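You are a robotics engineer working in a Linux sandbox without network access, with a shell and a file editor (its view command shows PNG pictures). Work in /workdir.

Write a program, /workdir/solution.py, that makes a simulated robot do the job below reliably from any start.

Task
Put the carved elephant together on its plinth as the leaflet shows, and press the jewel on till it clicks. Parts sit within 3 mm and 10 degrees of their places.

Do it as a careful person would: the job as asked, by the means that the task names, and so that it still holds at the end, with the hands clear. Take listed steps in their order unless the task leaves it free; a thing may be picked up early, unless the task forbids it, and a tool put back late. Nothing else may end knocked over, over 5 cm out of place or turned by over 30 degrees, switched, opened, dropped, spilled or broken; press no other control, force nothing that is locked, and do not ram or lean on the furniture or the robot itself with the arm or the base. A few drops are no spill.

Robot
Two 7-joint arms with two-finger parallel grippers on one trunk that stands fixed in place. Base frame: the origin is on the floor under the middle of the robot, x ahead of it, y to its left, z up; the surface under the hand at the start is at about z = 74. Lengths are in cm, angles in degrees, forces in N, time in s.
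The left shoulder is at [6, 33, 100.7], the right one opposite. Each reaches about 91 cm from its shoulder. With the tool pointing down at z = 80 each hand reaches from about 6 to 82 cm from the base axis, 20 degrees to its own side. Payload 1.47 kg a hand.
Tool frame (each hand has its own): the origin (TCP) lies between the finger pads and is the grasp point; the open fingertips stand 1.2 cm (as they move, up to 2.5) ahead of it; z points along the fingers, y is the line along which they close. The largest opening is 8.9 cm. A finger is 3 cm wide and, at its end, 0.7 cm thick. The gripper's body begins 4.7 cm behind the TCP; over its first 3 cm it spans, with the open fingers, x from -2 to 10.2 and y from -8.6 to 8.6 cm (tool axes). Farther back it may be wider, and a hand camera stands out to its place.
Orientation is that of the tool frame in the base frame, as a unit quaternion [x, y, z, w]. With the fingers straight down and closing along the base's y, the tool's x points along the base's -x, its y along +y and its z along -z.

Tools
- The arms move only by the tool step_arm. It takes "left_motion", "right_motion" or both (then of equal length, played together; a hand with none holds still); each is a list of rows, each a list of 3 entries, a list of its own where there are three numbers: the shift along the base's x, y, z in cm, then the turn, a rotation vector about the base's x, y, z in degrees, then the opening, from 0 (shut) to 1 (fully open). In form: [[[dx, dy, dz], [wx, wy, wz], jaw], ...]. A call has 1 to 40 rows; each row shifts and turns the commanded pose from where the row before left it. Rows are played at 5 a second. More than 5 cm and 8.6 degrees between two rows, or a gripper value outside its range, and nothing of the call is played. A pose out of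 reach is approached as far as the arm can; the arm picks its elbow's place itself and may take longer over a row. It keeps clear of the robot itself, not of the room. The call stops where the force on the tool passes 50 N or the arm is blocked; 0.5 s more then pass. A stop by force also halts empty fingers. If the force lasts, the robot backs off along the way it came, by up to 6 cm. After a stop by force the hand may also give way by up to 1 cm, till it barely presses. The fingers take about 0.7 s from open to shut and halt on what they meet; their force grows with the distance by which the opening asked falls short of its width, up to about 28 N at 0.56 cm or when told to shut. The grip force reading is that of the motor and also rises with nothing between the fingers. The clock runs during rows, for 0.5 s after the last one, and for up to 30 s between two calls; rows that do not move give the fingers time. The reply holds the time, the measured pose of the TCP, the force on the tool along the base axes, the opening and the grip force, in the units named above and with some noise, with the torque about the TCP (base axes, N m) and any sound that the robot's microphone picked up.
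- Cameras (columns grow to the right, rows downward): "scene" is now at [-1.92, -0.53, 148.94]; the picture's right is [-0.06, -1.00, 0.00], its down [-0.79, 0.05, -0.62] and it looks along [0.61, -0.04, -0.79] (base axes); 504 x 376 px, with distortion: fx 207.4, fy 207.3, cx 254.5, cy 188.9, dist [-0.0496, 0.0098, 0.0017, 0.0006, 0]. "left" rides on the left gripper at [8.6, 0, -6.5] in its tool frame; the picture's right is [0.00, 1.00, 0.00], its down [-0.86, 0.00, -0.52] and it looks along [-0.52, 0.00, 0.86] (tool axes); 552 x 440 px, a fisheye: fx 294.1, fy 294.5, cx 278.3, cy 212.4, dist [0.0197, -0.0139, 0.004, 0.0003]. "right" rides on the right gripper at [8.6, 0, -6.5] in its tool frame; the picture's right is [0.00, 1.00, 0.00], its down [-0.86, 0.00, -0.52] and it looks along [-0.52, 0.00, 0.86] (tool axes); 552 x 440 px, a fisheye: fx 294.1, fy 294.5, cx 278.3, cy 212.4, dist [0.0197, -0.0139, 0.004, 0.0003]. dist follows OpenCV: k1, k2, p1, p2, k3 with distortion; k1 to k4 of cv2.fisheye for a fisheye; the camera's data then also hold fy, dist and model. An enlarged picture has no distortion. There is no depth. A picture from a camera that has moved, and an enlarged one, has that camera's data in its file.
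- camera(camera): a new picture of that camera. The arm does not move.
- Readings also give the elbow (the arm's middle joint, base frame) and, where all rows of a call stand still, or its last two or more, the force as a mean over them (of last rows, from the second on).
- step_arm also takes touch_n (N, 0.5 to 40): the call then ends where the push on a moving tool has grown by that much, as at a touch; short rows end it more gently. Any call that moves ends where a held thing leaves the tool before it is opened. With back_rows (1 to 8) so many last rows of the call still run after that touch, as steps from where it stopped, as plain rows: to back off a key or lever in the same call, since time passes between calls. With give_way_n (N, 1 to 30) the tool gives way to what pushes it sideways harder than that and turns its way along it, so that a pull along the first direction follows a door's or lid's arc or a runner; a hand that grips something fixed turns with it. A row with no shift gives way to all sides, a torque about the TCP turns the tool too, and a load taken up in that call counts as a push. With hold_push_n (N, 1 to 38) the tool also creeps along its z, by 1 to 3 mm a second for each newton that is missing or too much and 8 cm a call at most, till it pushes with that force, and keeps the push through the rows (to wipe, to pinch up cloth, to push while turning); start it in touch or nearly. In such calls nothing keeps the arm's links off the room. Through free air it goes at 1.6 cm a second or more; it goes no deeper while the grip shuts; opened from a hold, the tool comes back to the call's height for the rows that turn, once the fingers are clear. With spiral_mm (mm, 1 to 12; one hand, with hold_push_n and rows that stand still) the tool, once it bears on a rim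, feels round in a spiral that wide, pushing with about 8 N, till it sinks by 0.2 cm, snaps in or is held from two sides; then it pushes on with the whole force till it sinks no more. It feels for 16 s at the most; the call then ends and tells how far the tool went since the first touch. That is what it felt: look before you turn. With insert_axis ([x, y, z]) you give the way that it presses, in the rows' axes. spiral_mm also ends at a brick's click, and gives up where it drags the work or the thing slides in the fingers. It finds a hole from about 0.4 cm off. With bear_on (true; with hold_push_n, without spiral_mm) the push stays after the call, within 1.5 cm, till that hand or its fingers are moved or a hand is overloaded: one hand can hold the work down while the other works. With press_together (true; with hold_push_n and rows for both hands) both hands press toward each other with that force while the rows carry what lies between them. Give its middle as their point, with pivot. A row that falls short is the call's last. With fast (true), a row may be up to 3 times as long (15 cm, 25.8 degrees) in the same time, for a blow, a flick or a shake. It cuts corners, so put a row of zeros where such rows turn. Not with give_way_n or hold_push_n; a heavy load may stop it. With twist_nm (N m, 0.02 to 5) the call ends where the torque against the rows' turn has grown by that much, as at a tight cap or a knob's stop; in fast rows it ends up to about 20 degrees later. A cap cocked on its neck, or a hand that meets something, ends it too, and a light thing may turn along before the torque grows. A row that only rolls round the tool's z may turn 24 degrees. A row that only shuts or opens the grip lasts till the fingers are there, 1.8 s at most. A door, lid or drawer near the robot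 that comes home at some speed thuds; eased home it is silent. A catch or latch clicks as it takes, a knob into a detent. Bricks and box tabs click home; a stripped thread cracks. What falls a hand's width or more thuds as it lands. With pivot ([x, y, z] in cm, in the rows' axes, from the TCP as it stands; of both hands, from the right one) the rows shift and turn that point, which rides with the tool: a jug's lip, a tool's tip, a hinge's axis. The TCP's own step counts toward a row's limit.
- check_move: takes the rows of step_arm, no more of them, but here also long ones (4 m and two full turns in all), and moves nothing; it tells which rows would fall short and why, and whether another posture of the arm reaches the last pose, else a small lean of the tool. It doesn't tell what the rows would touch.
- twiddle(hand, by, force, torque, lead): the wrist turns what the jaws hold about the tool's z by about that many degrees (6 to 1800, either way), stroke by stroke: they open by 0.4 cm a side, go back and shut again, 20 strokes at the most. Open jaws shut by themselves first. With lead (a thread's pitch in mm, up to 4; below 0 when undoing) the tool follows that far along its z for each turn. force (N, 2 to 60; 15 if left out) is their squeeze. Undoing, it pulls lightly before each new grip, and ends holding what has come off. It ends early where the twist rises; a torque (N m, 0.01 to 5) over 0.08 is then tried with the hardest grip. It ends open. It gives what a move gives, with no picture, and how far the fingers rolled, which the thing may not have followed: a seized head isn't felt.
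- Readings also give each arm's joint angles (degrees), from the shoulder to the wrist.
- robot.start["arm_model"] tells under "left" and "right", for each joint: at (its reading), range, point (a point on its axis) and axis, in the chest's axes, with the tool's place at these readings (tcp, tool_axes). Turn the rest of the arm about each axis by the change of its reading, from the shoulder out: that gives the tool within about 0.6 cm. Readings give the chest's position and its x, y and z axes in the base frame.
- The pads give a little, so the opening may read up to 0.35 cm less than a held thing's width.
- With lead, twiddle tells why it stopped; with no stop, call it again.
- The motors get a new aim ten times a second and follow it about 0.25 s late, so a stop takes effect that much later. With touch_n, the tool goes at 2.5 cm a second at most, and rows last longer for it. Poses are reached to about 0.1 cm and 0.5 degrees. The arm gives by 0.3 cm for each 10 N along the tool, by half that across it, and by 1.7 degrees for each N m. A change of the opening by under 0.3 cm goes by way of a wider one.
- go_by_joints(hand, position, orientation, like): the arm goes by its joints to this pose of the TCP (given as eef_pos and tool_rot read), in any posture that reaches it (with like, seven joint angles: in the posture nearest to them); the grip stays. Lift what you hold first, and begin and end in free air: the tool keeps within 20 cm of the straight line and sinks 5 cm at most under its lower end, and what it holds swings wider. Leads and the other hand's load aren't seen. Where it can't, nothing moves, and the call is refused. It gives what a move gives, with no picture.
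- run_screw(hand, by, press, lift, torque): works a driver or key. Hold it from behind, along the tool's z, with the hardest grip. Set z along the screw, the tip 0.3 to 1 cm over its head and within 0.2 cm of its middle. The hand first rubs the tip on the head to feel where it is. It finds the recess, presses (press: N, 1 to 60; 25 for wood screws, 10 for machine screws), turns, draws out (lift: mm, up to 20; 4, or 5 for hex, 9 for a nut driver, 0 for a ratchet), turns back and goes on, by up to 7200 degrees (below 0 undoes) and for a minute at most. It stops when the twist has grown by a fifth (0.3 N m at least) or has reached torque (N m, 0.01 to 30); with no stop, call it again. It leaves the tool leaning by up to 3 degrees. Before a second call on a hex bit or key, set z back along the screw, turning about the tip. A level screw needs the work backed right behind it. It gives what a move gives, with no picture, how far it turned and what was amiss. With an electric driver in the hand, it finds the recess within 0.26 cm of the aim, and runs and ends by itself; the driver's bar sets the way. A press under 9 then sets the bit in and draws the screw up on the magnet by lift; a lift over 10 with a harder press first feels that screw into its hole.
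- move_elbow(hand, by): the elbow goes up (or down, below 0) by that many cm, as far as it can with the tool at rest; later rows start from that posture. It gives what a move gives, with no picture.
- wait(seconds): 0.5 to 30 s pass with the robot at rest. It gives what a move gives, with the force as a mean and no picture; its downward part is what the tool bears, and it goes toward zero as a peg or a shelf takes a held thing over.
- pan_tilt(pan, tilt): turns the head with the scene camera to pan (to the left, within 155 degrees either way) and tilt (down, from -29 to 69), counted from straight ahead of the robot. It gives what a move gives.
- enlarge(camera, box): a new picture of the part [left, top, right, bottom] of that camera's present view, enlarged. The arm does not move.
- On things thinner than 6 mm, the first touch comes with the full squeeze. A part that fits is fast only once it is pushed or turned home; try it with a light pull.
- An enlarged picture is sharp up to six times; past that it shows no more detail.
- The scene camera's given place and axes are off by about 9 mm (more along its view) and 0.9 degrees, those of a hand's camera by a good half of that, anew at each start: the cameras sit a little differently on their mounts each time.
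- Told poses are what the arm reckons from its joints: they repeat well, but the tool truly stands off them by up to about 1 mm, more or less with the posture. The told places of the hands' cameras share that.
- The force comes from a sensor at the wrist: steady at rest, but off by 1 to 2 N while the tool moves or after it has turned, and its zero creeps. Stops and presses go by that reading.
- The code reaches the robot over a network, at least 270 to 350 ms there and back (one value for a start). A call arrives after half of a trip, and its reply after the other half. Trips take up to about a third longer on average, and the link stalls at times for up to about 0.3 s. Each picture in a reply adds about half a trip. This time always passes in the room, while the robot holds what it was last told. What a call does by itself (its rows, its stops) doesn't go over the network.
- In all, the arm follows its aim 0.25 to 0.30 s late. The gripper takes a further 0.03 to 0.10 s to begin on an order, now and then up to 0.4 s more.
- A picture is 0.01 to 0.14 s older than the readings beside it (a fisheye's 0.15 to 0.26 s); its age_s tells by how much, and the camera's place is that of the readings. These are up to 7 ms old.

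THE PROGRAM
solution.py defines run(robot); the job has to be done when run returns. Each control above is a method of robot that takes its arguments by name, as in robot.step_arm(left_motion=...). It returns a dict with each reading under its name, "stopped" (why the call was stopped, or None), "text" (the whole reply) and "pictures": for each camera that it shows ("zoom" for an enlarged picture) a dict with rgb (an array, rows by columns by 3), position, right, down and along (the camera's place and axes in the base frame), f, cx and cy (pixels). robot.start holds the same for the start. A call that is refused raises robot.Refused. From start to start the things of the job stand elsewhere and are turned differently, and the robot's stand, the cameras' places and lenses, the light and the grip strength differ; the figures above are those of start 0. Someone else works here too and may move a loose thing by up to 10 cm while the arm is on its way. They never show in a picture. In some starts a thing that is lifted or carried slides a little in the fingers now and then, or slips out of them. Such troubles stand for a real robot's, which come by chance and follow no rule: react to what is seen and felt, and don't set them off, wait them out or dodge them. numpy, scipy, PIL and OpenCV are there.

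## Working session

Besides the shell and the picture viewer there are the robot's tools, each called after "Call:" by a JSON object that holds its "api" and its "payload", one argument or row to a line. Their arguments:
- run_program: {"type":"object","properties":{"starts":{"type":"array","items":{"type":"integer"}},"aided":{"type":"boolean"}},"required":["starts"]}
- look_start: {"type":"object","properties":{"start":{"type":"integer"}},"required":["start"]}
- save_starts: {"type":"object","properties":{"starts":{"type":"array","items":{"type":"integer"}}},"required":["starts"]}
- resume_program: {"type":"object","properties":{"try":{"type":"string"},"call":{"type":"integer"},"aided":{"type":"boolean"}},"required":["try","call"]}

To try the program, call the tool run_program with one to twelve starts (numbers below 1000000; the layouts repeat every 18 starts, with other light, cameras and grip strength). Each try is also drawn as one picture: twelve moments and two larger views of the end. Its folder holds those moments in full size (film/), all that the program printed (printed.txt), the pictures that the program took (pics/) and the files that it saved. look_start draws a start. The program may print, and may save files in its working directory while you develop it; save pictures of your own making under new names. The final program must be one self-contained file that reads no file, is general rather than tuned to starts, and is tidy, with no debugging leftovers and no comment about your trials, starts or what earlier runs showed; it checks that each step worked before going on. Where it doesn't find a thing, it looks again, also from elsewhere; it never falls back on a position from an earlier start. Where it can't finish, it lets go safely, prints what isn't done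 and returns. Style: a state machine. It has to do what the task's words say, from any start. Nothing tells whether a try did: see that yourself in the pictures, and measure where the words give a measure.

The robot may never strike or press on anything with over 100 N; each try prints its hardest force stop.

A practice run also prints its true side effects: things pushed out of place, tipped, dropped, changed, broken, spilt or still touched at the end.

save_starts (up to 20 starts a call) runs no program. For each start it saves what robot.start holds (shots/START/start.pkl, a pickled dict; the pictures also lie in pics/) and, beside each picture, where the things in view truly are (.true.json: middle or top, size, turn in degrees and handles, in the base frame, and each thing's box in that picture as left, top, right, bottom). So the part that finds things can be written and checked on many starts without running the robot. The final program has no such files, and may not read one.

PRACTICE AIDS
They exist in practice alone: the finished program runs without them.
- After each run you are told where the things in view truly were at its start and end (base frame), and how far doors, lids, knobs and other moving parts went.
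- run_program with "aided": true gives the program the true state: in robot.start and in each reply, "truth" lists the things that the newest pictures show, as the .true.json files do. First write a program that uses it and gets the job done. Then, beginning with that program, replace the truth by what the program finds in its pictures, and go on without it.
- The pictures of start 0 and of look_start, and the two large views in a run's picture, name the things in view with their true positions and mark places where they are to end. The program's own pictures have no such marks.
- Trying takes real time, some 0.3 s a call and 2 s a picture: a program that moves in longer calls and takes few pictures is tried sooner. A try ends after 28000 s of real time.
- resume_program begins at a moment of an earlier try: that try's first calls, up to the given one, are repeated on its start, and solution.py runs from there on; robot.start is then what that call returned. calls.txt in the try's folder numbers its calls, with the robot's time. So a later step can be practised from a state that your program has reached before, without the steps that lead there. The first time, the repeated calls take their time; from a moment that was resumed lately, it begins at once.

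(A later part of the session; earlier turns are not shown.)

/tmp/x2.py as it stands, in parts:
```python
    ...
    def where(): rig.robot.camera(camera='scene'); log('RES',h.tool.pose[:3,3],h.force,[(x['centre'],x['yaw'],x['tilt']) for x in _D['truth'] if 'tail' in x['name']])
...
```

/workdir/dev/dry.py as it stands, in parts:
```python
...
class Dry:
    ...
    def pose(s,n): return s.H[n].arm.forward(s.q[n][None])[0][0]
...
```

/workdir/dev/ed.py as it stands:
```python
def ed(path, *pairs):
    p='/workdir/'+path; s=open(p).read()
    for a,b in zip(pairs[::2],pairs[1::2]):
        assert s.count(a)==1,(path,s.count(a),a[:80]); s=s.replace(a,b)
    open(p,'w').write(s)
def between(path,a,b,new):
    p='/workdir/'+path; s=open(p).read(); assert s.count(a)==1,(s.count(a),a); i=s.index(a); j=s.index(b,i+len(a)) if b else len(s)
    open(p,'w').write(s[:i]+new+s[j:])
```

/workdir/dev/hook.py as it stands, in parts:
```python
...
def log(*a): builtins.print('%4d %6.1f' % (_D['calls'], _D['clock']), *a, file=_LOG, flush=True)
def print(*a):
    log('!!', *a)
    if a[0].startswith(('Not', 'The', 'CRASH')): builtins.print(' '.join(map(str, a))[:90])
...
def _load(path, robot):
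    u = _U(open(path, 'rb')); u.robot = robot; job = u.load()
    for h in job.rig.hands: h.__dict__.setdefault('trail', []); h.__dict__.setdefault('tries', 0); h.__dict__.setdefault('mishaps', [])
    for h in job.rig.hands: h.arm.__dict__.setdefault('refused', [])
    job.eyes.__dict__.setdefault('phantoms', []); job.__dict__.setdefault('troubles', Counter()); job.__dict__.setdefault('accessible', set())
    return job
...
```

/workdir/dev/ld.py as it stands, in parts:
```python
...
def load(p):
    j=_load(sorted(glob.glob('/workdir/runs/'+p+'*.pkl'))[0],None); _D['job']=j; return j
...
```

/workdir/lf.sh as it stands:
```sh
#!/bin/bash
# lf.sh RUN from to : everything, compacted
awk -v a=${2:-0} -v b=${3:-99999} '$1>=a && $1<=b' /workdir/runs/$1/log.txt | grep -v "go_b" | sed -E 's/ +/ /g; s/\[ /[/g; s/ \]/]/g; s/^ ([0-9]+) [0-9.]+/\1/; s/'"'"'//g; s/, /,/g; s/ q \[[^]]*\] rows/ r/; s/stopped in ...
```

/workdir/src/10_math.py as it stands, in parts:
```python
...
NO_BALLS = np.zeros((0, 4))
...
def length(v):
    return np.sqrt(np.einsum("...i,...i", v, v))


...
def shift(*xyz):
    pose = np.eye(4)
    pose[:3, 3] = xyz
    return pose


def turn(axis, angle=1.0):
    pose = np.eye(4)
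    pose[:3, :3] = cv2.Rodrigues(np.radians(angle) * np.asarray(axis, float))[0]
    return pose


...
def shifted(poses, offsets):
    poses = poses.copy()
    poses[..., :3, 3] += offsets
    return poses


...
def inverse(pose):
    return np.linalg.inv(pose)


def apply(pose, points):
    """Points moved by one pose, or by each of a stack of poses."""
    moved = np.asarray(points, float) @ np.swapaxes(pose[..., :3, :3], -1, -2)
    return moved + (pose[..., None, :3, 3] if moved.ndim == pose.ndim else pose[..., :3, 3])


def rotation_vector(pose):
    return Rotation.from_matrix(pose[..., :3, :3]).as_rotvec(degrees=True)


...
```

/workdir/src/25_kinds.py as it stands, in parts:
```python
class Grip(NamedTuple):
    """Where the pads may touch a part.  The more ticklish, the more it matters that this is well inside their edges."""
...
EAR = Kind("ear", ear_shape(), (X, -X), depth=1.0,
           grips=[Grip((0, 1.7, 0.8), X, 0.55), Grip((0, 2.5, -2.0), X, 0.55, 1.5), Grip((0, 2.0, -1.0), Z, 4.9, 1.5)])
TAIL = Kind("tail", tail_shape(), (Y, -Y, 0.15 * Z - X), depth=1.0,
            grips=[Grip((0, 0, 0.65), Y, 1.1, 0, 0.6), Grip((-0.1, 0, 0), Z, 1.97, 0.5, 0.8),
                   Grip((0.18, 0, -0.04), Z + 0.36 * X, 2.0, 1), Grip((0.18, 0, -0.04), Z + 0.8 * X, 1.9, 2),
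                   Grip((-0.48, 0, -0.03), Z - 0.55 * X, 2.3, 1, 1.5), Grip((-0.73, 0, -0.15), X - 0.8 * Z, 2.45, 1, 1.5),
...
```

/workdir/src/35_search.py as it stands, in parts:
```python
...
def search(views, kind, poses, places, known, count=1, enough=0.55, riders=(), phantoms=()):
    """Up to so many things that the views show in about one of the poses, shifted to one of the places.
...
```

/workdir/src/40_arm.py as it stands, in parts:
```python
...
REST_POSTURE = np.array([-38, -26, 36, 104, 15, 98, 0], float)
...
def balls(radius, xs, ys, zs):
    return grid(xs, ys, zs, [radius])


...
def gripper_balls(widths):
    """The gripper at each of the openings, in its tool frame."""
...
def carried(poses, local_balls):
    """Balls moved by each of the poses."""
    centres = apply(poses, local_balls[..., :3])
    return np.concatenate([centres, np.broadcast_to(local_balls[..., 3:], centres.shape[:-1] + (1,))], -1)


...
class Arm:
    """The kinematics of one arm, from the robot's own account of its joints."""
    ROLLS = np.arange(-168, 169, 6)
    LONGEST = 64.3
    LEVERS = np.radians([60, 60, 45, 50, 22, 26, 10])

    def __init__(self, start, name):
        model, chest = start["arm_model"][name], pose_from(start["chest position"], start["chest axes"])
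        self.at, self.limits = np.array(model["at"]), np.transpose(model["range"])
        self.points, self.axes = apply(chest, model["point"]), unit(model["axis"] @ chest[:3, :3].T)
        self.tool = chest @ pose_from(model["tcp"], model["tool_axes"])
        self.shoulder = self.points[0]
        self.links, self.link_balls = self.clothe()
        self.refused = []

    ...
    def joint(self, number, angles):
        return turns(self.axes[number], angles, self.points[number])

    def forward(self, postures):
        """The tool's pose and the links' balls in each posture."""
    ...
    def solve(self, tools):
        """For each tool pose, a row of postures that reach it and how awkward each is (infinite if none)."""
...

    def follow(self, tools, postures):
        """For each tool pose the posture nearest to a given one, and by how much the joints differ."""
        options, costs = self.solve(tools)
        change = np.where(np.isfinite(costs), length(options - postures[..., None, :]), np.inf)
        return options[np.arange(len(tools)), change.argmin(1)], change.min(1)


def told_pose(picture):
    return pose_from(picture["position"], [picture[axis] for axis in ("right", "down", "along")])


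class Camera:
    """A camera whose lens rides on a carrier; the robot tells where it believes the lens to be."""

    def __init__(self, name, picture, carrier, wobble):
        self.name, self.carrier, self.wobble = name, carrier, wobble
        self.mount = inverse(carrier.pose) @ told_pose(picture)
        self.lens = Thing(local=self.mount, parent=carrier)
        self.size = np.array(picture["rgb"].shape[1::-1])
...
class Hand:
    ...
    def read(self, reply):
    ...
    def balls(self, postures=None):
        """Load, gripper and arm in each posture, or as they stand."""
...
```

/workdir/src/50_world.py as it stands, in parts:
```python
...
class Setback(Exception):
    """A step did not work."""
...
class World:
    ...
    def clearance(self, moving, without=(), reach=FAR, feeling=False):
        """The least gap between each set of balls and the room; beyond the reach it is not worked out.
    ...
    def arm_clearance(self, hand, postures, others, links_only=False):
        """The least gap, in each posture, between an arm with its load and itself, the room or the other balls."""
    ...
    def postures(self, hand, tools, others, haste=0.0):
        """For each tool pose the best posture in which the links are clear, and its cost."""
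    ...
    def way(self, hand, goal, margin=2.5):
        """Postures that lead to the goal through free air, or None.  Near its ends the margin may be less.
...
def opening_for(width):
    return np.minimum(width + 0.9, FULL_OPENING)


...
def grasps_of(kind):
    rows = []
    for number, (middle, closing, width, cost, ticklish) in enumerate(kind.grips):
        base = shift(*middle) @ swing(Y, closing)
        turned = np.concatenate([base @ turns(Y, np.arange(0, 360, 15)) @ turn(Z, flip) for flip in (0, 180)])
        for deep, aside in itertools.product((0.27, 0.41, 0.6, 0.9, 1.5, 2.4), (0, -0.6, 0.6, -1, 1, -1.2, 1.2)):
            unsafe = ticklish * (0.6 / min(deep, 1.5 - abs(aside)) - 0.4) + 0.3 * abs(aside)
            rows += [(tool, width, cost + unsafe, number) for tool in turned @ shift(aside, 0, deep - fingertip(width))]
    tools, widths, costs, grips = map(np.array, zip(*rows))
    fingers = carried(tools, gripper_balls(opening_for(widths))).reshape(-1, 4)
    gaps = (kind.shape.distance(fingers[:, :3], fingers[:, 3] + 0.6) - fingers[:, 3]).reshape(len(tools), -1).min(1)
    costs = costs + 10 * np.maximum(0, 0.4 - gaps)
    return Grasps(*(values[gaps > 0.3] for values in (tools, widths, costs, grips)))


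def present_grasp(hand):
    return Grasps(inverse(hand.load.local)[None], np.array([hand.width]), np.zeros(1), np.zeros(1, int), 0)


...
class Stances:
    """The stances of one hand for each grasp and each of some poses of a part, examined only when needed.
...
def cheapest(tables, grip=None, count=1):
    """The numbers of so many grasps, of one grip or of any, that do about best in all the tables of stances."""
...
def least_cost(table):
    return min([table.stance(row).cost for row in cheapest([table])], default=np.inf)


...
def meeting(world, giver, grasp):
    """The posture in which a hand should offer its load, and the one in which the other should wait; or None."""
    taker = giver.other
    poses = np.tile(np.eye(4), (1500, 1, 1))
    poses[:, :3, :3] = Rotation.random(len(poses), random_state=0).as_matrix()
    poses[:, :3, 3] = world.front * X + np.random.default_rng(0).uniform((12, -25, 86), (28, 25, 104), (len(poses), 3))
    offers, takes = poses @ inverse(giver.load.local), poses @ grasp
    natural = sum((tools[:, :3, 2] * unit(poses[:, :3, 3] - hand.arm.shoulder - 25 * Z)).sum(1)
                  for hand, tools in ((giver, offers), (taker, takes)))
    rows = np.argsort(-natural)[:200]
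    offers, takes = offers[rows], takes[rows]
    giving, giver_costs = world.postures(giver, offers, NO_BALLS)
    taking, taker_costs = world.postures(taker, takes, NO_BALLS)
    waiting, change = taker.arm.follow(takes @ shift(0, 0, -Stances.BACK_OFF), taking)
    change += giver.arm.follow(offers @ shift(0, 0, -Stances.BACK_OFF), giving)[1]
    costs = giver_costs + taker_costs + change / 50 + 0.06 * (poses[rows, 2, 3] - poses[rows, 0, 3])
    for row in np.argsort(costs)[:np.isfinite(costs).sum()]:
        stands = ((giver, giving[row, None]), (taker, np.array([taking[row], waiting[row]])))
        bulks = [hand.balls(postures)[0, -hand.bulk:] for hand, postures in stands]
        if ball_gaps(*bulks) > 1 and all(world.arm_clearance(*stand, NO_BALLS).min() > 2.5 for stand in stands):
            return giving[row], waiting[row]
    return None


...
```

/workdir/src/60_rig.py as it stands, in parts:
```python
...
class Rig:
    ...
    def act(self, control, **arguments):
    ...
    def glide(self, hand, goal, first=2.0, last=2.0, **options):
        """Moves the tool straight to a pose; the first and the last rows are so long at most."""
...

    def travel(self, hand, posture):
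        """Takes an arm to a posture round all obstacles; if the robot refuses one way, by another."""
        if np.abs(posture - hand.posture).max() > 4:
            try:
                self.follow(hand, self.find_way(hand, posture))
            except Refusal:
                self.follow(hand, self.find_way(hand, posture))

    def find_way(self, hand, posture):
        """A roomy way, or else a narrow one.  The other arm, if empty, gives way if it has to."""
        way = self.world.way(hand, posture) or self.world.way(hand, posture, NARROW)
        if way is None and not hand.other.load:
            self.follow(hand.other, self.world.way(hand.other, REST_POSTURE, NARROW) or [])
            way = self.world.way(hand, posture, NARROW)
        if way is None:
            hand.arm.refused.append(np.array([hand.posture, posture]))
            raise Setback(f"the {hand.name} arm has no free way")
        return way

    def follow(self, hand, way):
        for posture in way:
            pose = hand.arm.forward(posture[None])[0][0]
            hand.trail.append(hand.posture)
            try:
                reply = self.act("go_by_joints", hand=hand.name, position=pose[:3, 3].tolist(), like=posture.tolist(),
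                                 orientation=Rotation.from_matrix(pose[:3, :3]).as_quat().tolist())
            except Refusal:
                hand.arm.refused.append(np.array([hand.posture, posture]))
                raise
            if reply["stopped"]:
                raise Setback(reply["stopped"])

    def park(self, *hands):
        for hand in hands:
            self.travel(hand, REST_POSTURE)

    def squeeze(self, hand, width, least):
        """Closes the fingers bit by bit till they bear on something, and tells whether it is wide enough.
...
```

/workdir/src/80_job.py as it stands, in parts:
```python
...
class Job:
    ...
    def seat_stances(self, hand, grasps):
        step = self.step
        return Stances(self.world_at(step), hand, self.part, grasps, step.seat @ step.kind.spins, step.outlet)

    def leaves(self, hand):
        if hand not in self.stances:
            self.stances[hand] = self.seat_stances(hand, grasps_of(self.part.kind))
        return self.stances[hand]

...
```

```bash
cd /workdir && export OMP_NUM_THREADS=1 OPENBLAS_NUM_THREADS=1; cat >> dev/ld.py <<'E'
def why(j,T,row=0,cols=None):
    h=T.hand;W=T.world
    for c in cols or range(len(T.poses)):
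        tool=T.poses[c]@T.grasps.tools[row]; w=T.grasps.widths[row]
        q,cc=W.postures(h,tool[None],h.other.balls(REST_POSTURE[None])[0]); out=[]
        for end in (tool@shift(0,0,-7),shifted(tool,T.outlet+5*Z)):
            e,ch=h.arm.follow(end[None],q); out.append((ch.round()[0],e.round()[0],W.arm_clearance(h,e,NO_BALLS,links_only=True).round(1)[0]))
        print(c,tool[:3,2].round(2),q.round(),cc,out,np.array([W.clearance(carried(tool@shift(0,0,-b),gripper_balls([opening_for(w)])),[T.part])[0] for b in (0,1.5,3.5,7)]))
E
cat > v/t.py <<'E'
exec(open('/workdir/dev/ld.py').read())
j=load('028_start63/s0576_SET'); h=j.hand; part=j.part
T=j.seat_stances(h,present_grasp(h)); print(T.costs); why(j,T); print(cheapest([T]),T.costs, h.tries, len(h.mishaps), h.arm.refused)
E
python3 v/t.py
```

```text
[[0.41]]
0 [ 0.5  -0.07 -0.86] [[  47.   13.   -8.  120.  -40.   32. -102.]] [0.38] [(np.float64(66.0), array([   4.,    4.,   40.,  121.,  -40.,   43., -102.]), np.float64(3.0)), (np.float64(28.0), array([  30.,    7.,   10.,  116.,  -36.,   42., -108.]), np.float64(3.0))] [0.68 1.25 2.5  3.  ]
[] [[inf]] 1 0 []
```

```bash
cd /workdir && s(){ awk -v a=$2 -v b=$3 '$1>=a && $1<=b' runs/028_start$1/log.txt | grep -v "fit " | sed -E 's/ +/ /g; s/\(real.*//' | cut -c1-150; echo; }; s 57 528 548; s 59 420 427; s 59 452 470;  s 64 416 432; s 68 390 395
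```

```text
 532 1055.3 step l [ 56.3 -9.54 101.43] F [0.9, -0.2, 0.3] w 1.77 q [17 23 11 96 66 56 23] rows 2 
 533 1059.2 step l [ 56. -13.24 99.18] F [0.1, 0.2, -0.1] w 1.77 q [20 27 13 94 66 51 23] rows 15 {'touch_n': 3.5} 
 534 1061.2 step l [ 56.04 -13.23 99.15] F [1.1, -0.6, 1.0] w 0.84 q [20 27 13 94 67 51 23] rows 1 
 535 1063.0 step r [ 56.23 -16.66 96.69] F [0.9, -0.8, -1.2] w 6.15 q [ 13 47 -30 104 102 131 72] rows 3 
 536 1065.3 step r [ 56.56 -20.4 95.34] F [0.5, -0.8, -0.9] w 6.15 q [ 10 52 -32 100 101 135 72] rows 8 stopped in row 8 (right hand): the arm was blo
 536 1065.3 !! right tusk: stopped in row 8 (right hand): the arm was blocked; the commanded pose is now the measured one
 536 1065.3 RECOVER right tusk 
 537 1067.1 step r [ 56.41 -20.39 95.24] F [0.5, -0.6, -0.9] w 6.15 q [ 9 52 -31 99 100 136 72] rows 7 stopped in row 5 (right hand): the arm was bloc
 537 1067.1 SEEK right tusk 
 538 1069.0 go_b r [ 56.41 -20.41 95.47] F [0.9, -0.5, -0.7] w 6.15 q [ 9 52 -30 99 100 136 71] dq 85 stopped (right hand): the arm was blocked; the c
 538 1069.0 !! right tusk: stopped (right hand): the arm was blocked; the commanded pose is now the measured one
 538 1069.0 RECOVER right tusk 
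 538 1069.0 SEEK right tusk 
 539 1072.7 go_b r [ 41.17 -25.04 115.91] F [0.1, 0.1, -0.2] w 6.15 q [-40 -26 37 104 16 98 -1] dq 2 
 546 1074.0 CHOOSE right tusk 
 546 1074.0 ROUTE right tusk 

 421 776.0 PICK left tusk 
 422 778.1 step r [ 53.95 -12.14 81.01] F [-1.3, -0.2, -2.0] w 1.73 q [ 13 23 10 114 -4 45 -125] rows 2 
 423 782.0 step r [ 53.8 -12.1 76.56] F [0.0, 0.2, 0.4] w 1.73 q [ 14 28 10 115 -4 38 -124] rows 15 {'touch_n': 3.5} 
 424 783.4 step r [ 53.78 -12.1 76.56] F [0.0, 0.2, 0.4] w 0.48 q [ 14 28 10 115 -4 38 -124] rows 1 
 425 784.7 step r [ 53.78 -12.1 76.56] F [-0.1, -0.1, 0.2] w 0.0 q [ 14 28 10 115 -4 38 -124] rows 1 
 426 786.0 step r [ 53.78 -12.1 76.56] F [-0.1, 0.1, 0.1] w 1.79 q [ 14 28 10 115 -4 38 -124] rows 1 
 426 786.0 !! left tusk: the fingers did not get hold of the tusk
 426 786.0 RECOVER left tusk 
 427 788.9 step r [ 54.09 -12.22 83.55] F [-0.4, 0.3, 0.0] w 1.79 q [ 12 21 12 113 -3 48 -125] rows 10 
 427 788.9 SEEK left tusk 

 453 857.5 stance right cost 1.4 tilt 48 tip [-0.86 -0. 2.11] dir [-0.87 0. -0.5 ] q [ -5. 37. -7. 92. 45. 83. -66.]
 453 857.5 HAND_OVER left tusk 
 454 868.3 go_b r [ 49.17 -33.08 120.08] F [1.0, 0.2, 1.6] w 1.79 q [-32 -27 22 110 14 71 30] dq 1 
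 455 869.9 go_b r [ 39.1 -30.31 108.94] F [0.6, -0.2, 1.6] w 1.79 q [-36 -24 26 116 19 96 9] dq 3 
 456 871.2 go_b r [ 41.14 -25.01 115.87] F [0.8, 0.1, 2.2] w 1.79 q [-40 -26 37 104 16 98 -1] dq 2 
 457 873.2 go_b l [56.75 -8.38 81.41] F [0.2, -0.1, -0.1] w 0.83 q [ 33 46 9 76 -7 59 -112] dq 1 
 457 873.2 REFUSED go_by_joints it found no way there; nothing moved
 458 874.8 go_b l [56.72 -8.29 87.36] F [-0.4, 0.2, -0.1] w 0.83 q [ 37 42 4 72 -3 66 -114] dq 0 
 458 874.8 REFUSED go_by_joints it found no way there; nothing moved
 458 874.8 !! left tusk: the robot refused: it found no way there; nothing moved
 458 874.8 RECOVER left tusk 
 458 874.8 SEEK left tusk 
 465 876.6 CHOOSE left tusk 
 465 876.6 ROUTE left tusk 
 468 884.5 go_b r [ 62.46 -23.62 92.65] F [-0.5, -0.3, 0.9] w 1.79 q [ 0 29 -9 93 52 80 36] dq 1 

 416 806.5 step r [ 79.51 -36.36 78.48] F [-0.2, 0.2, 0.0] w 1.8 q [ 16 63 -21 60 -14 50 82] rows 15 {'touch_n': 3.5} 
 417 807.8 step r [ 79.5 -36.36 78.47] F [-0.1, 0.3, 0.0] w 0.84 q [ 16 63 -21 60 -14 50 82] rows 1 
 418 810.7 step r [ 79.56 -36.39 85.52] F [0.2, 0.2, -0.1] w 0.84 q [ 16 57 -21 60 -14 56 79] rows 10 
 418 810.7 ROUTE left tusk 
 420 810.7 stance right cost 2.9 tilt 81 tip [-0.42 -0. 2.58] dir [0.87 0.01 0.5 ] q [ 11. 43. 18. 103. 124. 49. 126.]
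 420 810.7 CARRY left tusk 
 421 815.1 go_b r [ 78.22 -34.13 88.23] F [0.2, 0.1, 0.0] w 0.84 q [ 6 42 -6 77 -12 43 6] dq 0 
 421 815.1 REFUSED go_by_joints it found no way there; nothing moved
 421 815.1 REFUSED go_by_joints it found no way there; nothing moved
 421 815.1 !! left tusk: the robot refused: it found no way there; nothing moved
 421 815.1 RECOVER left tusk 
 421 815.1 SEEK left tusk 
 428 817.4 CHOOSE left tusk 
 428 817.4 ROUTE left tusk 
 430 817.4 stance right cost 3.1 tilt 81 tip [-0.41 0.01 2.57] dir [0.87 0.01 0.5 ] q [ 10. 43. 18. 103. 123. 48. 126.]
 430 817.4 CARRY left tusk 
 431 824.6 go_b r [ 69.32 1.21 102.12] F [0.4, -0.3, -0.1] w 0.84 q [ 8 36 27 70 -6 55 -4] dq 1 
 431 824.6 REFUSED go_by_joints it found no way there; nothing moved
 432 826.7 go_b r [64.16 7.53 98.98] F [0.5, -0.4, -0.5] w 0.84 q [ 8 40 27 71 22 58 19] dq 1 
 432 826.7 REFUSED go_by_joints it found no way there; nothing moved
 432 826.7 !! left tusk: the robot refused: it found no way there; nothing moved
 432 826.7 RECOVER left tusk 
 432 826.7 SEEK left tusk 

 390 746.0 stance left cost 1.9 tilt 45 tip [-0.41 -0. 2.45] dir [-1. 0. -0.] q [ 33. 29. 7. 106. -65. 53. 18.]
 390 746.0 HAND_OVER left tusk 
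 391 755.0 step l [ 41.11 25.07 115.87] F [0.0, -0.3, -0.2] w 1.73 q [-40 -27 37 104 16 98 -1] rows 1 
 392 757.6 go_b r [ 64.72 -35.27 102.51] F [0.0, -0.1, -0.2] w 5.29 q [ 8 23 -13 78 4 79 -6] dq 0 
 393 760.7 go_b r [59.43 -8.08 96.28] F [-2.1, 3.7, -1.5] w 5.29 q [ -4 37 8 87 61 89 -14] dq 2 
 393 760.7 REFUSED go_by_joints it found no way there; nothing moved
 394 762.6 go_b r [ 54.76 -0.24 100.66] F [-2.3, 4.6, -2.7] w 5.29 q [-1 34 13 94 72 90 8] dq 1 
 394 762.6 REFUSED go_by_joints it found no way there; nothing moved
 394 762.6 !! left tusk: the robot refused: it found no way there; nothing moved
 394 762.6 RECOVER left tusk 
 394 762.6 SEEK left tusk 
```

```bash
cd /workdir && export OMP_NUM_THREADS=1 OPENBLAS_NUM_THREADS=1; grep -h REFUSED runs/0*/log.txt | cut -c14- | sort | uniq -c; cat > v/t.py <<'E'
exec(open('/workdir/dev/ld.py').read())
for d in sorted(glob.glob('/workdir/runs/02[0158]_start*')):
    if 'REFUSED' not in open(d+'/log.txt').read(): continue
    try: j=_load(sorted(glob.glob(d+'/s*.pkl'))[-1],None)
    except Exception as e: continue
    for h in j.rig.hands:
        for a,b in h.arm.refused[:6]:
            Q=np.linspace(a,b,30); P=h.arm.forward(Q)[0]; p=P[:,:3,3]; st=np.linspace(p[0],p[-1],30)
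            print(d[-11:],h.name[0],a.round().astype(int),b.round().astype(int),p[-1].round(),'z',P[-1,:3,2].round(1),'x',P[-1,:3,0].round(1))
print(h.arm.limits)
E
python3 v/t.py | sed -E 's/ +/ /g'
```

```text
     46 EFUSED go_by_joints it found no way there; nothing moved
/020_start6 r [ 9 37 -7 90 -34 55 104] [ -1 29 -9 90 22 94 -106] [ 53. -32. 90.] z [-0.5 0.4 -0.8] x [0.1 0.9 0.4]
/020_start7 r [-12 14 2 127 -54 30 96] [ 1 37 4 86 15 82 -150] [ 57. -22. 84.] z [-0.4 0.3 -0.9] x [-0.7 0.4 0.5]
021_start28 r [ 8 25 32 74 39 54 94] [ -12 41 56 103 -111 19 -90] [60. 10. 94.] z [ 0.6 0.5 -0.6] x [-0.5 -0.3 -0.8]
021_start28 r [ 8 25 32 74 39 54 94] [ -9 19 56 90 -45 49 -32] [ 61. 4. 113.] z [ 0.6 0.1 -0.8] x [-0.1 1. 0.1]
021_start28 r [ 8 25 32 74 39 54 94] [ 3 40 43 91 -35 38 -156] [60. 10. 90.] z [ 0.3 0.3 -0.9] x [-0.8 -0.5 -0.4]
021_start28 r [ 5 32 36 72 28 55 45] [ 3 40 43 91 -35 38 -156] [60. 10. 90.] z [ 0.3 0.3 -0.9] x [-0.8 -0.5 -0.4]
021_start29 l [-22 37 2 115 83 103 154] [17 39 1 94 88 89 -3] [54. -8. 97.] z [-0.3 -0.9 -0. ] x [ 0.7 -0.2 -0.6]
021_start29 l [-22 37 2 115 83 103 154] [ 31 41 -26 93 111 88 -57] [66. -2. 99.] z [ 0.1 -1. -0. ] x [0.9 0.1 0.3]
021_start29 l [-22 37 2 115 83 103 154] [ -2 47 22 93 99 86 -16] [ 61. -6. 100.] z [-0.1 -0.9 0.3] x [ 0.8 -0.2 -0.6]
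021_start29 l [-22 37 2 115 83 103 154] [ 11 47 8 75 99 79 -25] [ 68. -8. 104.] z [-0. -1. 0.1] x [ 1. -0. -0.2]
021_start29 l [-22 37 2 115 83 103 154] [-27 48 39 94 78 66 8] [68. 7. 97.] z [ 0.1 -1. 0. ] x [ 0.6 0. -0.8]
021_start29 r [-14 17 11 71 -7 43 -22] [ 2 32 18 96 59 73 42] [54. 2. 94.] z [-0.3 0.8 -0.4] x [ 0.4 -0.3 -0.9]
021_start40 r [ 7 37 -11 84 89 89 52] [ 7 51 -22 94 106 126 78] [ 61. -16. 97.] z [-0.1 0.9 0.3] x [-0.6 0.2 -0.8]
021_start40 r [ 8 34 -5 90 95 91 80] [ 7 51 -22 94 106 126 78] [ 61. -16. 97.] z [-0.1 0.9 0.3] x [-0.6 0.2 -0.8]
021_start40 r [ 7 37 35 67 27 34 61] [ -4 25 44 114 -32 26 -150] [54. 5. 90.] z [ 0.3 0.3 -0.9] x [-0.8 -0.4 -0.4]
021_start40 r [ 7 37 35 67 27 34 61] [ -2 24 44 94 -22 35 -100] [ 62. 7. 105.] z [ 0.4 0.4 -0.8] x [-0.8 0.6 -0.2]
025_start38 l [-12 7 -7 114 57 108 16] [ -1 35 -40 133 99 141 42] [ 48. 35. 101.] z [ 0.4 -0.8 0.5] x [-0.1 -0.5 -0.8]
025_start39 l [-33 47 38 98 70 76 78] [ -5 25 19 100 26 50 -82] [63. 12. 91.] z [ 0. -0.5 -0.9] x [ 0.2 -0.9 0.5]
025_start44 l [-15 20 6 115 46 87 118] [ -16 12 21 124 13 58 -138] [48. 25. 84.] z [-0.2 -0.2 -0.9] x [-0.7 -0.7 0.3]
025_start50 r [-2 40 -3 77 55 93 -6] [ 7 49 -7 98 112 126 -24] [ 59. -8. 101.] z [-0.1 0.8 0.6] x [ 0.9 0.4 -0.3]
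025_start50 r [-1 37 5 85 66 94 15] [ 7 49 -7 98 112 126 -24] [ 59. -8. 101.] z [-0.1 0.8 0.6] x [ 0.9 0.4 -0.3]
025_start52 l [ -21 9 13 122 34 57 -114] [ 38 25 8 98 -37 65 114] [53. 1. 90.] z [ 0.3 0.4 -0.9] x [0.6 0.7 0.5]
025_start58 r [ -4 64 6 42 1 60 -29] [ 2 47 -7 60 52 82 89] [ 73. -18. 96.] z [ 0. 0.7 -0.7] x [-0.2 -0.7 -0.7]
025_start58 r [ -4 50 3 70 22 14 -37] [ -4 25 20 99 51 62 132] [60. -4. 96.] z [-0.1 0.8 -0.6] x [-0.8 -0.4 -0.4]
028_start55 l [-12 22 10 120 59 54 129] [ 33 34 3 86 -52 32 72] [69. -6. 96.] z [ 0.7 -0. -0.7] x [ 0.7 -0. 0.7]
028_start59 l [ 33 46 9 76 -7 59 -112] [ 14 30 8 103 69 27 96] [67. 4. 89.] z [ 0.4 -0.6 -0.7] x [-0.6 0.4 -0.7]
028_start59 l [ 37 42 4 72 -3 66 -114] [ 14 30 8 103 69 27 96] [67. 4. 89.] z [ 0.4 -0.6 -0.7] x [-0.6 0.4 -0.7]
028_start59 l [ 27 45 5 72 7 58 -112] [ 14 64 11 55 67 72 -18] [ 66. -11. 89.] z [-0.2 -0.9 -0.3] x [ 1. -0.2 -0.1]
028_start59 l [ 24 44 -1 76 14 48 -85] [ 18 66 7 60 115 87 84] [ 68. -14. 99.] z [-0. -0.9 0.4] x [-0.6 -0.3 -0.7]
028_start59 l [ 24 44 -1 76 14 48 -85] [ 4 55 27 68 53 56 4] [68. -8. 92.] z [-0.1 -0.9 -0.4] x [ 0.9 0.1 -0.3]
028_start64 l [-18 49 5 70 65 107 96] [ -5 45 -6 53 24 98 -67] [67. 33. 96.] z [-0.2 -0.4 -0.9] x [ 0.6 -0.8 0.2]
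028_start64 r [ 6 42 -6 77 -12 43 6] [ 2 26 14 102 46 71 93] [53. -4. 91.] z [-0.3 0.7 -0.6] x [-0.3 -0.7 -0.6]
028_start64 r [ 6 42 -6 77 -12 43 6] [ 2 37 0 84 45 69 71] [ 67. -16. 90.] z [-0.1 0.7 -0.7] x [-0. -0.7 -0.7]
028_start64 r [ 8 36 27 70 -6 55 -4] [ 18 35 12 106 126 48 132] [61. 10. 90.] z [ 0.4 0.9 -0.2] x [-0.9 0.4 0.3]
028_start64 r [ 8 40 27 71 22 58 19] [ 18 35 12 106 126 48 132] [61. 10. 90.] z [ 0.4 0.9 -0.2] x [-0.9 0.4 0.3]
028_start68 r [ -4 37 8 87 61 89 -14] [ 9 49 -9 99 113 127 -24] [ 59. -8. 101.] z [-0.1 0.8 0.6] x [ 0.9 0.3 -0.3]
028_start68 r [-1 34 13 94 72 90 8] [ 9 49 -9 99 113 127 -24] [ 59. -8. 101.] z [-0.1 0.8 0.6] x [ 0.9 0.3 -0.3]
[[-175. -116. -175. -3. -175. -95. -175.]
 [ 175. 118. 175. 181. 175. 178. 175.]]
```

```bash
cd /workdir && export OMP_NUM_THREADS=1 OPENBLAS_NUM_THREADS=1; cat > v/t.py <<'E'
exec(open('/workdir/dev/ld.py').read())
j=load('028_start57/s0537_SEEK'); h=j.rig.hands[1]
B=h.balls(); print(h.posture, (B[:,1]-B[:,3]).min(), j.world.table.pose[1,3]-45-1.1, j.world.clearance(B[None]))
for b in (30,40,45,50,55):
    q=np.array([0,30,0,b,0,60,0.]); a=h.arm
    print(b,length(apply(a.joint(3,np.array([b-a.at[3]]))[0],a.points[5])-a.shoulder))
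m=[]
for f in glob.glob('/workdir/runs/0[12]*/log.txt'):
    for l in open(f):
        k=re.search(r'(step|go_b) [lr] .* q \[(.*?)\]',l)
        if k:
            q=np.array(k[2].split(),float)
            if q[5]>121: m.append((q[5],q[4],q[6],'blocked' in l))
print(sorted(set((int(a),int(b),int(c),d) for a,b,c,d in m))[-25:])
E
python3 v/t.py; sed -n 1,110p src/10_math.py | grep -n "^def \|\"\"\"" | cut -c1-140
```

```text
[  9.2  52.3 -30.9  98.8 100.3 135.9  71.5] -50.927274648459516 -49.60105232617828 [-1.2]
30 64.7557585890759
40 64.16367197172109
45 63.68537190255513
50 63.08672879429758
55 62.36890768551579
[(122, 114, 18, False), (124, 112, 18, False), (125, 67, 22, False), (125, 107, 13, False), (126, 98, 72, False), (128, -6, 130, False), (128, 107, 82, False), (129, 107, 81, False), (130, 104, 12, False), (130, 104, 78, False), (131, 102, 72, False), (135, 101, 72, True), (136, 100, 71, True), (136, 100, 72, True), (137, -117, 170, False)]
1:"""Puts the carved elephant together on its plinth.
9:"""
35:def length(v):
39:def unit(v):
44:def shift(*xyz):
50:def turn(axis, angle=1.0):
56:def turns(axis, angles, point=np.zeros(3)):
57:    """A stack of turns about one axis through a point."""
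65:def shifted(poses, offsets):
71:def pose_from(origin, axes):
75:def inverse(pose):
79:def apply(pose, points):
80:    """Points moved by one pose, or by each of a stack of poses."""
85:def rotation_vector(pose):
89:def twist(pose):
90:    """A pose as six numbers: its shift and its rotation vector."""
94:def untwist(six):
98:def angle_between(a, b):
102:def swing(a, b):
103:    """The shortest turn that takes direction a to direction b."""
110:def heading(pose):
```

```bash
cd /workdir && W=150 ./lf.sh 028_start59 405 446; W=150 ./lf.sh 028_start55 736 790; ls runs/027_start50; cat v/x*.py 2>/dev/null | grep -n -B6 -A3 hold_push | head -40
```

```text
408 step r [52.11 -11.1 76.82] w .8 r 20 {touch_n: 3} TOUCH; the commanded pose now lies on the rows line,as far along as 
409 step r [52.09 -11.09 76.92] w .8 r 1 
410 step r [52.09 -11.09 76.93] w 1.73 r 3 
411 step r [47.81 -8.67 81.83] w 1.73 r 8 
411 CHOOSE left tusk 
411 LOCATE left tusk 
416 fit tusk [l,r,r] moved [-.03 -.08 -.05 -.8 2.05 -0.] d.071 sup [.89 1.] true-est [.03 .23 .11]
416 PLAN left tusk 
416 stance right cost 1.5 tilt 2 tip [-.27 -0. 2.65] dir [-1. 0. -0.]
416 APPROACH left tusk 
417 step r [48.29 -24.45 86.76] w 1.73 r 1 
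421 fit tusk [l,r,r,r] moved [-.01 .05 -.02 -.03 -.02 -0.] d.069 sup [.9 1.] true-est [.02 .18 .13]
421 PICK left tusk 
422 step r [53.95 -12.14 81.01] w 1.73 r 2 
423 step r [53.8 -12.1 76.56] w 1.73 r 15 {touch_n: 3.5} 
424 step r [53.78 -12.1 76.56] w .48 r 1 
425 step r [53.78 -12.1 76.56] w .0 r 1 
426 step r [53.78 -12.1 76.56] w 1.79 r 1 
426 !! left tusk: the fingers did not get hold of the tusk
426 RECOVER left tusk 
427 step r [54.09 -12.22 83.55] w 1.79 r 10 
427 SEEK left tusk 
435 stock tusk .62 [51. -21.] MISSING []
435 CHOOSE left tusk 
435 LOCATE left tusk 
438 fit tusk [s,l,r] moved [-.04 .13 .32 .84 4.19 -.15] d.135 sup [.63 1.] true-est [.47 -.05 .22]
438 PLAN left tusk 
438 stance left cost 4.2 tilt 2 tip [.41 0. -1.1] dir [1. 0. 0.]
438 APPROACH left tusk 
439 step l [41.18 25.1 115.87] w 1.73 r 1 
442 fit tusk [s,l,r,l] moved [.02 .12 -.01 -.03 .15 -0.] d.104 sup [.86 1.] true-est [.01 0. .16]
442 PICK left tusk 
443 step l [48.62 -19.68 80.98] w 1.73 r 2 
444 step l [48.33 -19.7 76.61] w 1.73 r 15 {touch_n: 3.5} 
445 step l [48.33 -19.7 76.63] w .83 r 1 
446 step l [48.28 -19.68 83.57] w .83 r 10 
446 ROUTE left tusk 
736 fit tail [r,s] moved [-.04 .02 0. .3 -.21 .08] d.045 sup [.9 .98] true-est [-.07 .05 -.12]
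741 fit tail [s,r,l] moved [.02 .07 .07 1.04 -.43 .17] d.069 sup [.91 1.] true-est [-.04 -0. 0.]
741 stance left cost 5.8 tilt 45 tip [-1.04 0. 1.31] dir [-.71 0. -.71]
741 HAND_OVER tail 
743 step l [41.15 25.11 115.9] w 2.02 r 1 
751 fit tail [s,l,r] moved [0. .01 .01 .56 -.36 -.69] d.119 sup [.88 1.] true-est [-.07 -.06 -0.]
752 step l [60.36 15.37 94.54] w 2.02 r 2 
753 step l [61.13 11.18 93.07] w 2.02 r 15 {touch_n: 3.5} 
754 step l [61.13 11.21 93.08] w 1.12 r 1 
755 step r [62.96 6.86 94.11] w 3.31 r 3 
756 step r [62.28 5.39 100.92] w 3.31 r 8 
756 ROUTE tail 
758 fit tail [l,s] moved [-.07 -.02 -0. -.13 .71 .02] d.052 sup [.9 .82] true-est [-.06 .03 .04]
761 fit tail [s,l,r] moved [-.01 -.02 .02 .68 .09 -.56] d.077 sup [.89 1.] true-est [.07 .02 .05]
761 stance left cost 3.5 tilt 44 tip [-.97 -.02 1.32] dir [-.7 -.01 -.72]
761 CARRY tail 
766 step l [63.16 31.53 84.78] w .0 r 1 
766 !! tail: the tail slipped out of the fingers
766 RECOVER tail 
766 SEEK tail 
774 stock tail .76 [65. 19.] MISSING []
774 CHOOSE tail 
774 LOCATE tail 
779 fit tail [s,r,l] moved [.09 -.19 -.09 -1.31 .88 -3.83] d.100 sup [.86 1.] true-est [.1 -.04 .01]
779 PLAN tail 
779 stance left cost .4 tilt 15 tip [-.87 .98 1.56] dir [-.26 -.95 .16]
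779 APPROACH tail 
782 fit tail [s,r,l,l] moved [-0. -.1 0. .11 .15 -.59] d.079 sup [.87 1.] true-est [.1 -.03 .01]
782 DRAG tail 
783 step l [65.01 17.14 82.6] w .0 r 2 
784 step l [63.79 17.13 78.36] w .0 r 15 {touch_n: 3.5} 
785 step l [63.84 17.12 77.81] w .0 r 13 {touch_n: 2} 
786 step l [55.98 17.07 77.81] w .0 r 32 {hold_push_n: 4,insert_axis: [0,0,-1]} 
787 step l [55.83 17.1 82.59] w .0 r 9 
787 GIVE_UP tail 
788 !! Not done: tail,cup,jewel
788 END real 2497 cpu 444
calls.txt
d0032_choose_tail.jpg
film
film.png
log.txt
pics
printed.txt
s0027_CHOOSE.pkl
solution.py
```

```bash
cd /workdir && export OMP_NUM_THREADS=1 OPENBLAS_NUM_THREADS=1; sed -n 35,118p src/10_math.py; sed -n '/def experiment/,$p' runs/027_start50/solution.py | grep -n -B7 -A3 hold_push | cut -c1-170; grep -n "step" runs/027_start*/log.txt | grep -B1 hold_push | cut -c1-130
```

```text
def length(v):
    return np.sqrt(np.einsum("...i,...i", v, v))


def unit(v):
    v = np.asarray(v, float)
    return v / np.maximum(length(v), 1e-12)[..., None]


def shift(*xyz):
    pose = np.eye(4)
    pose[:3, 3] = xyz
    return pose


def turn(axis, angle=1.0):
    pose = np.eye(4)
    pose[:3, :3] = cv2.Rodrigues(np.radians(angle) * np.asarray(axis, float))[0]
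    return pose


def turns(axis, angles, point=np.zeros(3)):
    """A stack of turns about one axis through a point."""
    cross, angles = np.cross(np.eye(3), axis), np.radians(angles)[:, None, None]
    poses = np.tile(np.eye(4), (len(angles), 1, 1))
    poses[:, :3, :3] += np.sin(angles) * cross + (1 - np.cos(angles)) * (cross @ cross)
    poses[:, :3, 3] = point - poses[:, :3, :3] @ point
    return poses


def shifted(poses, offsets):
    poses = poses.copy()
    poses[..., :3, 3] += offsets
    return poses


def pose_from(origin, axes):
    return shift(*origin) @ turn(Rotation.from_matrix(np.transpose(axes)).as_rotvec(degrees=True))


def inverse(pose):
    return np.linalg.inv(pose)


def apply(pose, points):
    """Points moved by one pose, or by each of a stack of poses."""
    moved = np.asarray(points, float) @ np.swapaxes(pose[..., :3, :3], -1, -2)
    return moved + (pose[..., None, :3, 3] if moved.ndim == pose.ndim else pose[..., :3, 3])


def rotation_vector(pose):
    return Rotation.from_matrix(pose[..., :3, :3]).as_rotvec(degrees=True)


def twist(pose):
    """A pose as six numbers: its shift and its rotation vector."""
    return np.concatenate([pose[:3, 3], rotation_vector(pose)])


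def untwist(six):
    return shift(*six[:3]) @ turn(six[3:])


def angle_between(a, b):
    return np.degrees(np.arccos(np.clip(np.sum(unit(a) * unit(b), -1), -1, 1)))


def swing(a, b):
    """The shortest turn that takes direction a to direction b."""
    axis = np.cross(a, b)
    if length(axis) < 1e-6:
        axis = np.cross(a, X if abs(unit(a)[0]) < 0.9 else Y)
    return turn(unit(axis), angle_between(a, b))


def heading(pose):
    return np.degrees(np.arctan2(pose[1, 0], pose[0, 0]))


def grid(*axes):
    return np.array(list(itertools.product(*axes)), float)


def box_distance(points, low, high):
13-        B=carried(R,gripper_balls([0]))[0]; z=B[:,2]-B[:,3]; low=B[z<z.min()+.03]; T.append(shift(*(c-np.r_[low[:,:2].mean(0),z.min()]))@R)
14-    T=np.array(T); g=w.clearance(carried(T,gripper_balls([0])),[tail]); log('RES gaps',g); T=T[g>1.05]
15-    q,cost=w.postures(h,shifted(T,4*Z+2*Y),h.other.balls()); k=cost.argmin(); rig.travel(h,q[k]); rig.glide(h,shifted(T[k],Z))
16-    rig.glide(h,shifted(T[k],-.3*Z),last=.05,touch_n=2); log('RES at',h.tool.pose[:3,3]-T[k][:3,3],h.force)
17-    def where(): rig.robot.camera(camera='scene'); log('RES',h.tool.pose[:3,3],h.force,[(x['centre'],x['yaw'],x['tilt']) for x in _D['truth'] if 'tail' in x['name']])
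18-    where()
19-    for k in range(2):
20:        rig.play(h,[(np.r_[0,.3,0,0,0,0],0)]*12,hold_push_n=4,insert_axis=[0,0,-1]); where()
21-    rig.glide(h,shifted(h.tool.pose,6*Z),first=.2); where()
runs/027_start38/log.txt:36:  40  106.0     step r [ 33.65 -49.91  77.56] F [0.2, 0.0, 0.1] w 0.0 q [ -2  18   0 141 -52  66  70] 
runs/027_start38/log.txt:39:  42  109.8     step r [ 33.69 -46.29  76.24] F [0.2, -0.2, 0.0] w 0.0 q [  0  21   2 140 -49  67  73]
runs/027_start38/log.txt:41:  44  113.6     step r [ 33.67 -42.74  75.99] F [-0.1, -2.9, 4.6] w 0.0 q [  4  22   5 139 -45  69  75
--
runs/027_start50/log.txt:34:  37  101.0     step r [ 64.95 -46.18  77.2 ] F [0.1, 0.1, 0.7] w 0.0 q [  4  61  -6  62 -33  84  42] 
runs/027_start50/log.txt:37:  39  104.8     step r [ 64.95 -42.66  77.17] F [0.0, -2.3, 5.0] w 0.0 q [  7  62  -5  61 -32  86  44]
runs/027_start50/log.txt:39:  41  108.6     step r [ 64.95 -39.03  77.17] F [-0.4, -1.7, 4.3] w 0.0 q [ 10  63  -5  58 -30  90  46
```

```bash
cd /workdir && export OMP_NUM_THREADS=1 OPENBLAS_NUM_THREADS=1; cat > v/e.py <<'E'
exec(open('/workdir/dev/ed.py').read())
between('src/40_arm.py','    def follow(self, tools, postures):','def told_pose','''    def follow(self, tools, postures):
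        """For each tool pose the posture that the arm comes to from a given one, and by how much the joints turn."""
        found = np.broadcast_to(postures, (len(tools), 7))
        for _ in range(9):
            frames = [self.joint(number, angles) for number, angles in enumerate(np.transpose(found - self.at))]
            frames = np.stack(list(itertools.accumulate(frames, np.matmul)), 1)
            reached = frames[:, -1] @ self.tool
            axes = np.einsum("nkij,kj->nki", frames[..., :3, :3], self.axes)
            points = np.einsum("nkij,kj->nki", frames[..., :3, :3], self.points) + frames[..., :3, 3]
            rates = np.concatenate([np.radians(np.cross(axes, reached[:, None, :3, 3] - points)), 0.3 * axes], -1)
            errors = np.hstack([(tools - reached)[:, :3, 3], 0.3 * rotation_vector(tools @ inverse(reached))])
            steps = (rates @ np.linalg.solve(np.swapaxes(rates, 1, 2) @ rates + 1e-3 * np.eye(6), errors[..., None]))[..., 0]
            found = np.clip(found + steps / np.maximum(1, length(steps) / 25)[:, None], *(self.limits + [[6], [-6]]))
        arrived = (length(errors) < 0.05) & (found[:, 3] > self.LEAST_BEND)
        return found, np.where(arrived, length(found - postures), np.inf)


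''')
ed('src/40_arm.py','    LONGEST = 64.3\n','    LONGEST, LEAST_BEND, MOST_NOD = 64.3, 36, 130\n',
'''        self.points, self.axes = apply(chest''','''        self.limits[1, 5] = self.MOST_NOD
        self.points, self.axes = apply(chest''')
ed('src/50_world.py','''    change += giver.arm.follow(offers @ shift(0, 0, -Stances.BACK_OFF), giving)[1]
    costs = giver_costs + taker_costs + change / 50 +''','''    leaving, retreat = giver.arm.follow(offers @ shift(0, 0, -Stances.BACK_OFF), giving)
    costs = giver_costs + taker_costs + (advance + retreat) / 50 +''','waiting, change = taker','waiting, advance = taker',
'((giver, giving[row, None]),','((giver, np.array([giving[row], leaving[row]])),',
'(0.27, 0.41, 0.6, 0.9, 1.5, 2.4)','(0.2, 0.3, 0.41, 0.6, 0.9, 1.5, 2.4)')
between('src/60_rig.py','    def travel(self','    def find_way','''    def travel(self, hand, posture):
        """Takes an arm to a posture round all obstacles."""
        if np.abs(posture - hand.posture).max() > 4:
            self.follow(hand, self.find_way(hand, posture))

''')
between('src/60_rig.py','    def follow(self','    def park','''    def follow(self, hand, way):
        """Takes an arm through some postures.  A stretch that the robot refuses is cut into shorter ones."""
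        for posture in way:
            start, pose = hand.posture, hand.arm.forward(posture[None])[0][0]
            hand.trail.append(start)
            try:
                reply = self.act("go_by_joints", hand=hand.name, position=pose[:3, 3].tolist(), like=posture.tolist(),
                                 orientation=Rotation.from_matrix(pose[:3, :3]).as_quat().tolist())
            except Refusal:
                if length((posture - start) * hand.arm.LEVERS) > 10:
                    self.follow(hand, [(start + posture) / 2, posture])
                    continue
                reply = self.glide(hand, pose, touch_n=6)
            if reply["stopped"] or np.abs(hand.posture - posture).max() > 25:
                hand.arm.refused.append(np.array([start, way[-1]]))
                raise Setback(reply["stopped"] or f"the {hand.name} arm strayed from its way")

''')
ed('src/25_kinds.py','Grip((0, 2.0, -1.0), Z, 4.9, 1.5)','Grip((0, 2.0, -1.1), Z, 5.2, 1.5, 0.6)',
', Grip((0.18, 0, -0.04), Z + 0.8 * X, 1.9, 2)','')
E
python3 v/e.py && ./mk.sh - && cat > v/t.py <<'E'
exec(open('/workdir/dev/ld.py').read())
j=load('028_start63/s0576_SET'); h=j.hand; part=j.part
T=j.seat_stances(h,present_grasp(h)); why(j,T); print(cheapest([T]),T.costs)
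print(h.arm.follow(np.zeros((0,4,4)),np.zeros((0,7))), h.arm.limits.dtype)
t=time.time(); L=j.leaves(h); print(least_cost(L),time.time()-t)
# compare with the robot's own glides
errs=[]
for f in glob.glob('/workdir/runs/028*/log.txt'):
    last={}
    for l in open(f):
        k=re.search(r'(step|go_b) ([lr]) .* q \[(.*?)\]',l)
        if k:
            q=np.array(k[3].split(),float); a=j.rig.hands['lr'.index(k[2])].arm
            if k[1]=='step' and k[2] in last and np.abs(q-last[k[2]]).max()>6:
                p,c=a.follow(a.forward(q[None])[0],last[k[2]]); errs.append((np.abs(p[0]-q).max(),c[0]))
            last[k[2]]=q
errs=np.array(errs); print(len(errs),np.percentile(errs[:,0],[50,90,99,100]),np.isinf(errs[:,1]).sum())
print(max(int(x) for f in glob.glob('/workdir/runs/025*/log.txt') for x in re.findall(r' dq (\d+)',open(f).read())))
E
python3 v/t.py; cat runs/028*/log.txt | grep -o " dq [0-9]*" | sort -k2 -n | uniq -c | tail -8; python3 -c "import scipy; print(scipy.__version__)"
```

```text
0 [ 0.5  -0.07 -0.86] [[  47.   13.   -8.  120.  -40.   32. -102.]] [0.38] [(np.float64(14.0), array([  49.,    3.,   -6.,  122.,  -36.,   41., -105.]), np.float64(3.0)), (np.float64(15.0), array([  46.,    7.,   -7.,  117.,  -34.,   41., -110.]), np.float64(3.0))] [0.68 1.25 2.5  3.  ]
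[0] [[0.81]]
(array([], shape=(0, 7), dtype=float64), array([], dtype=float64)) float64
1.5940976028556872 0.33811020851135254
385 [ 0.33  1.07  4.31 34.35] 3
13
      4  dq 7
      3  dq 8
      5  dq 9
      2  dq 10
      1  dq 11
      1  dq 12
      1  dq 26
      1  dq 85
1.16.1
```

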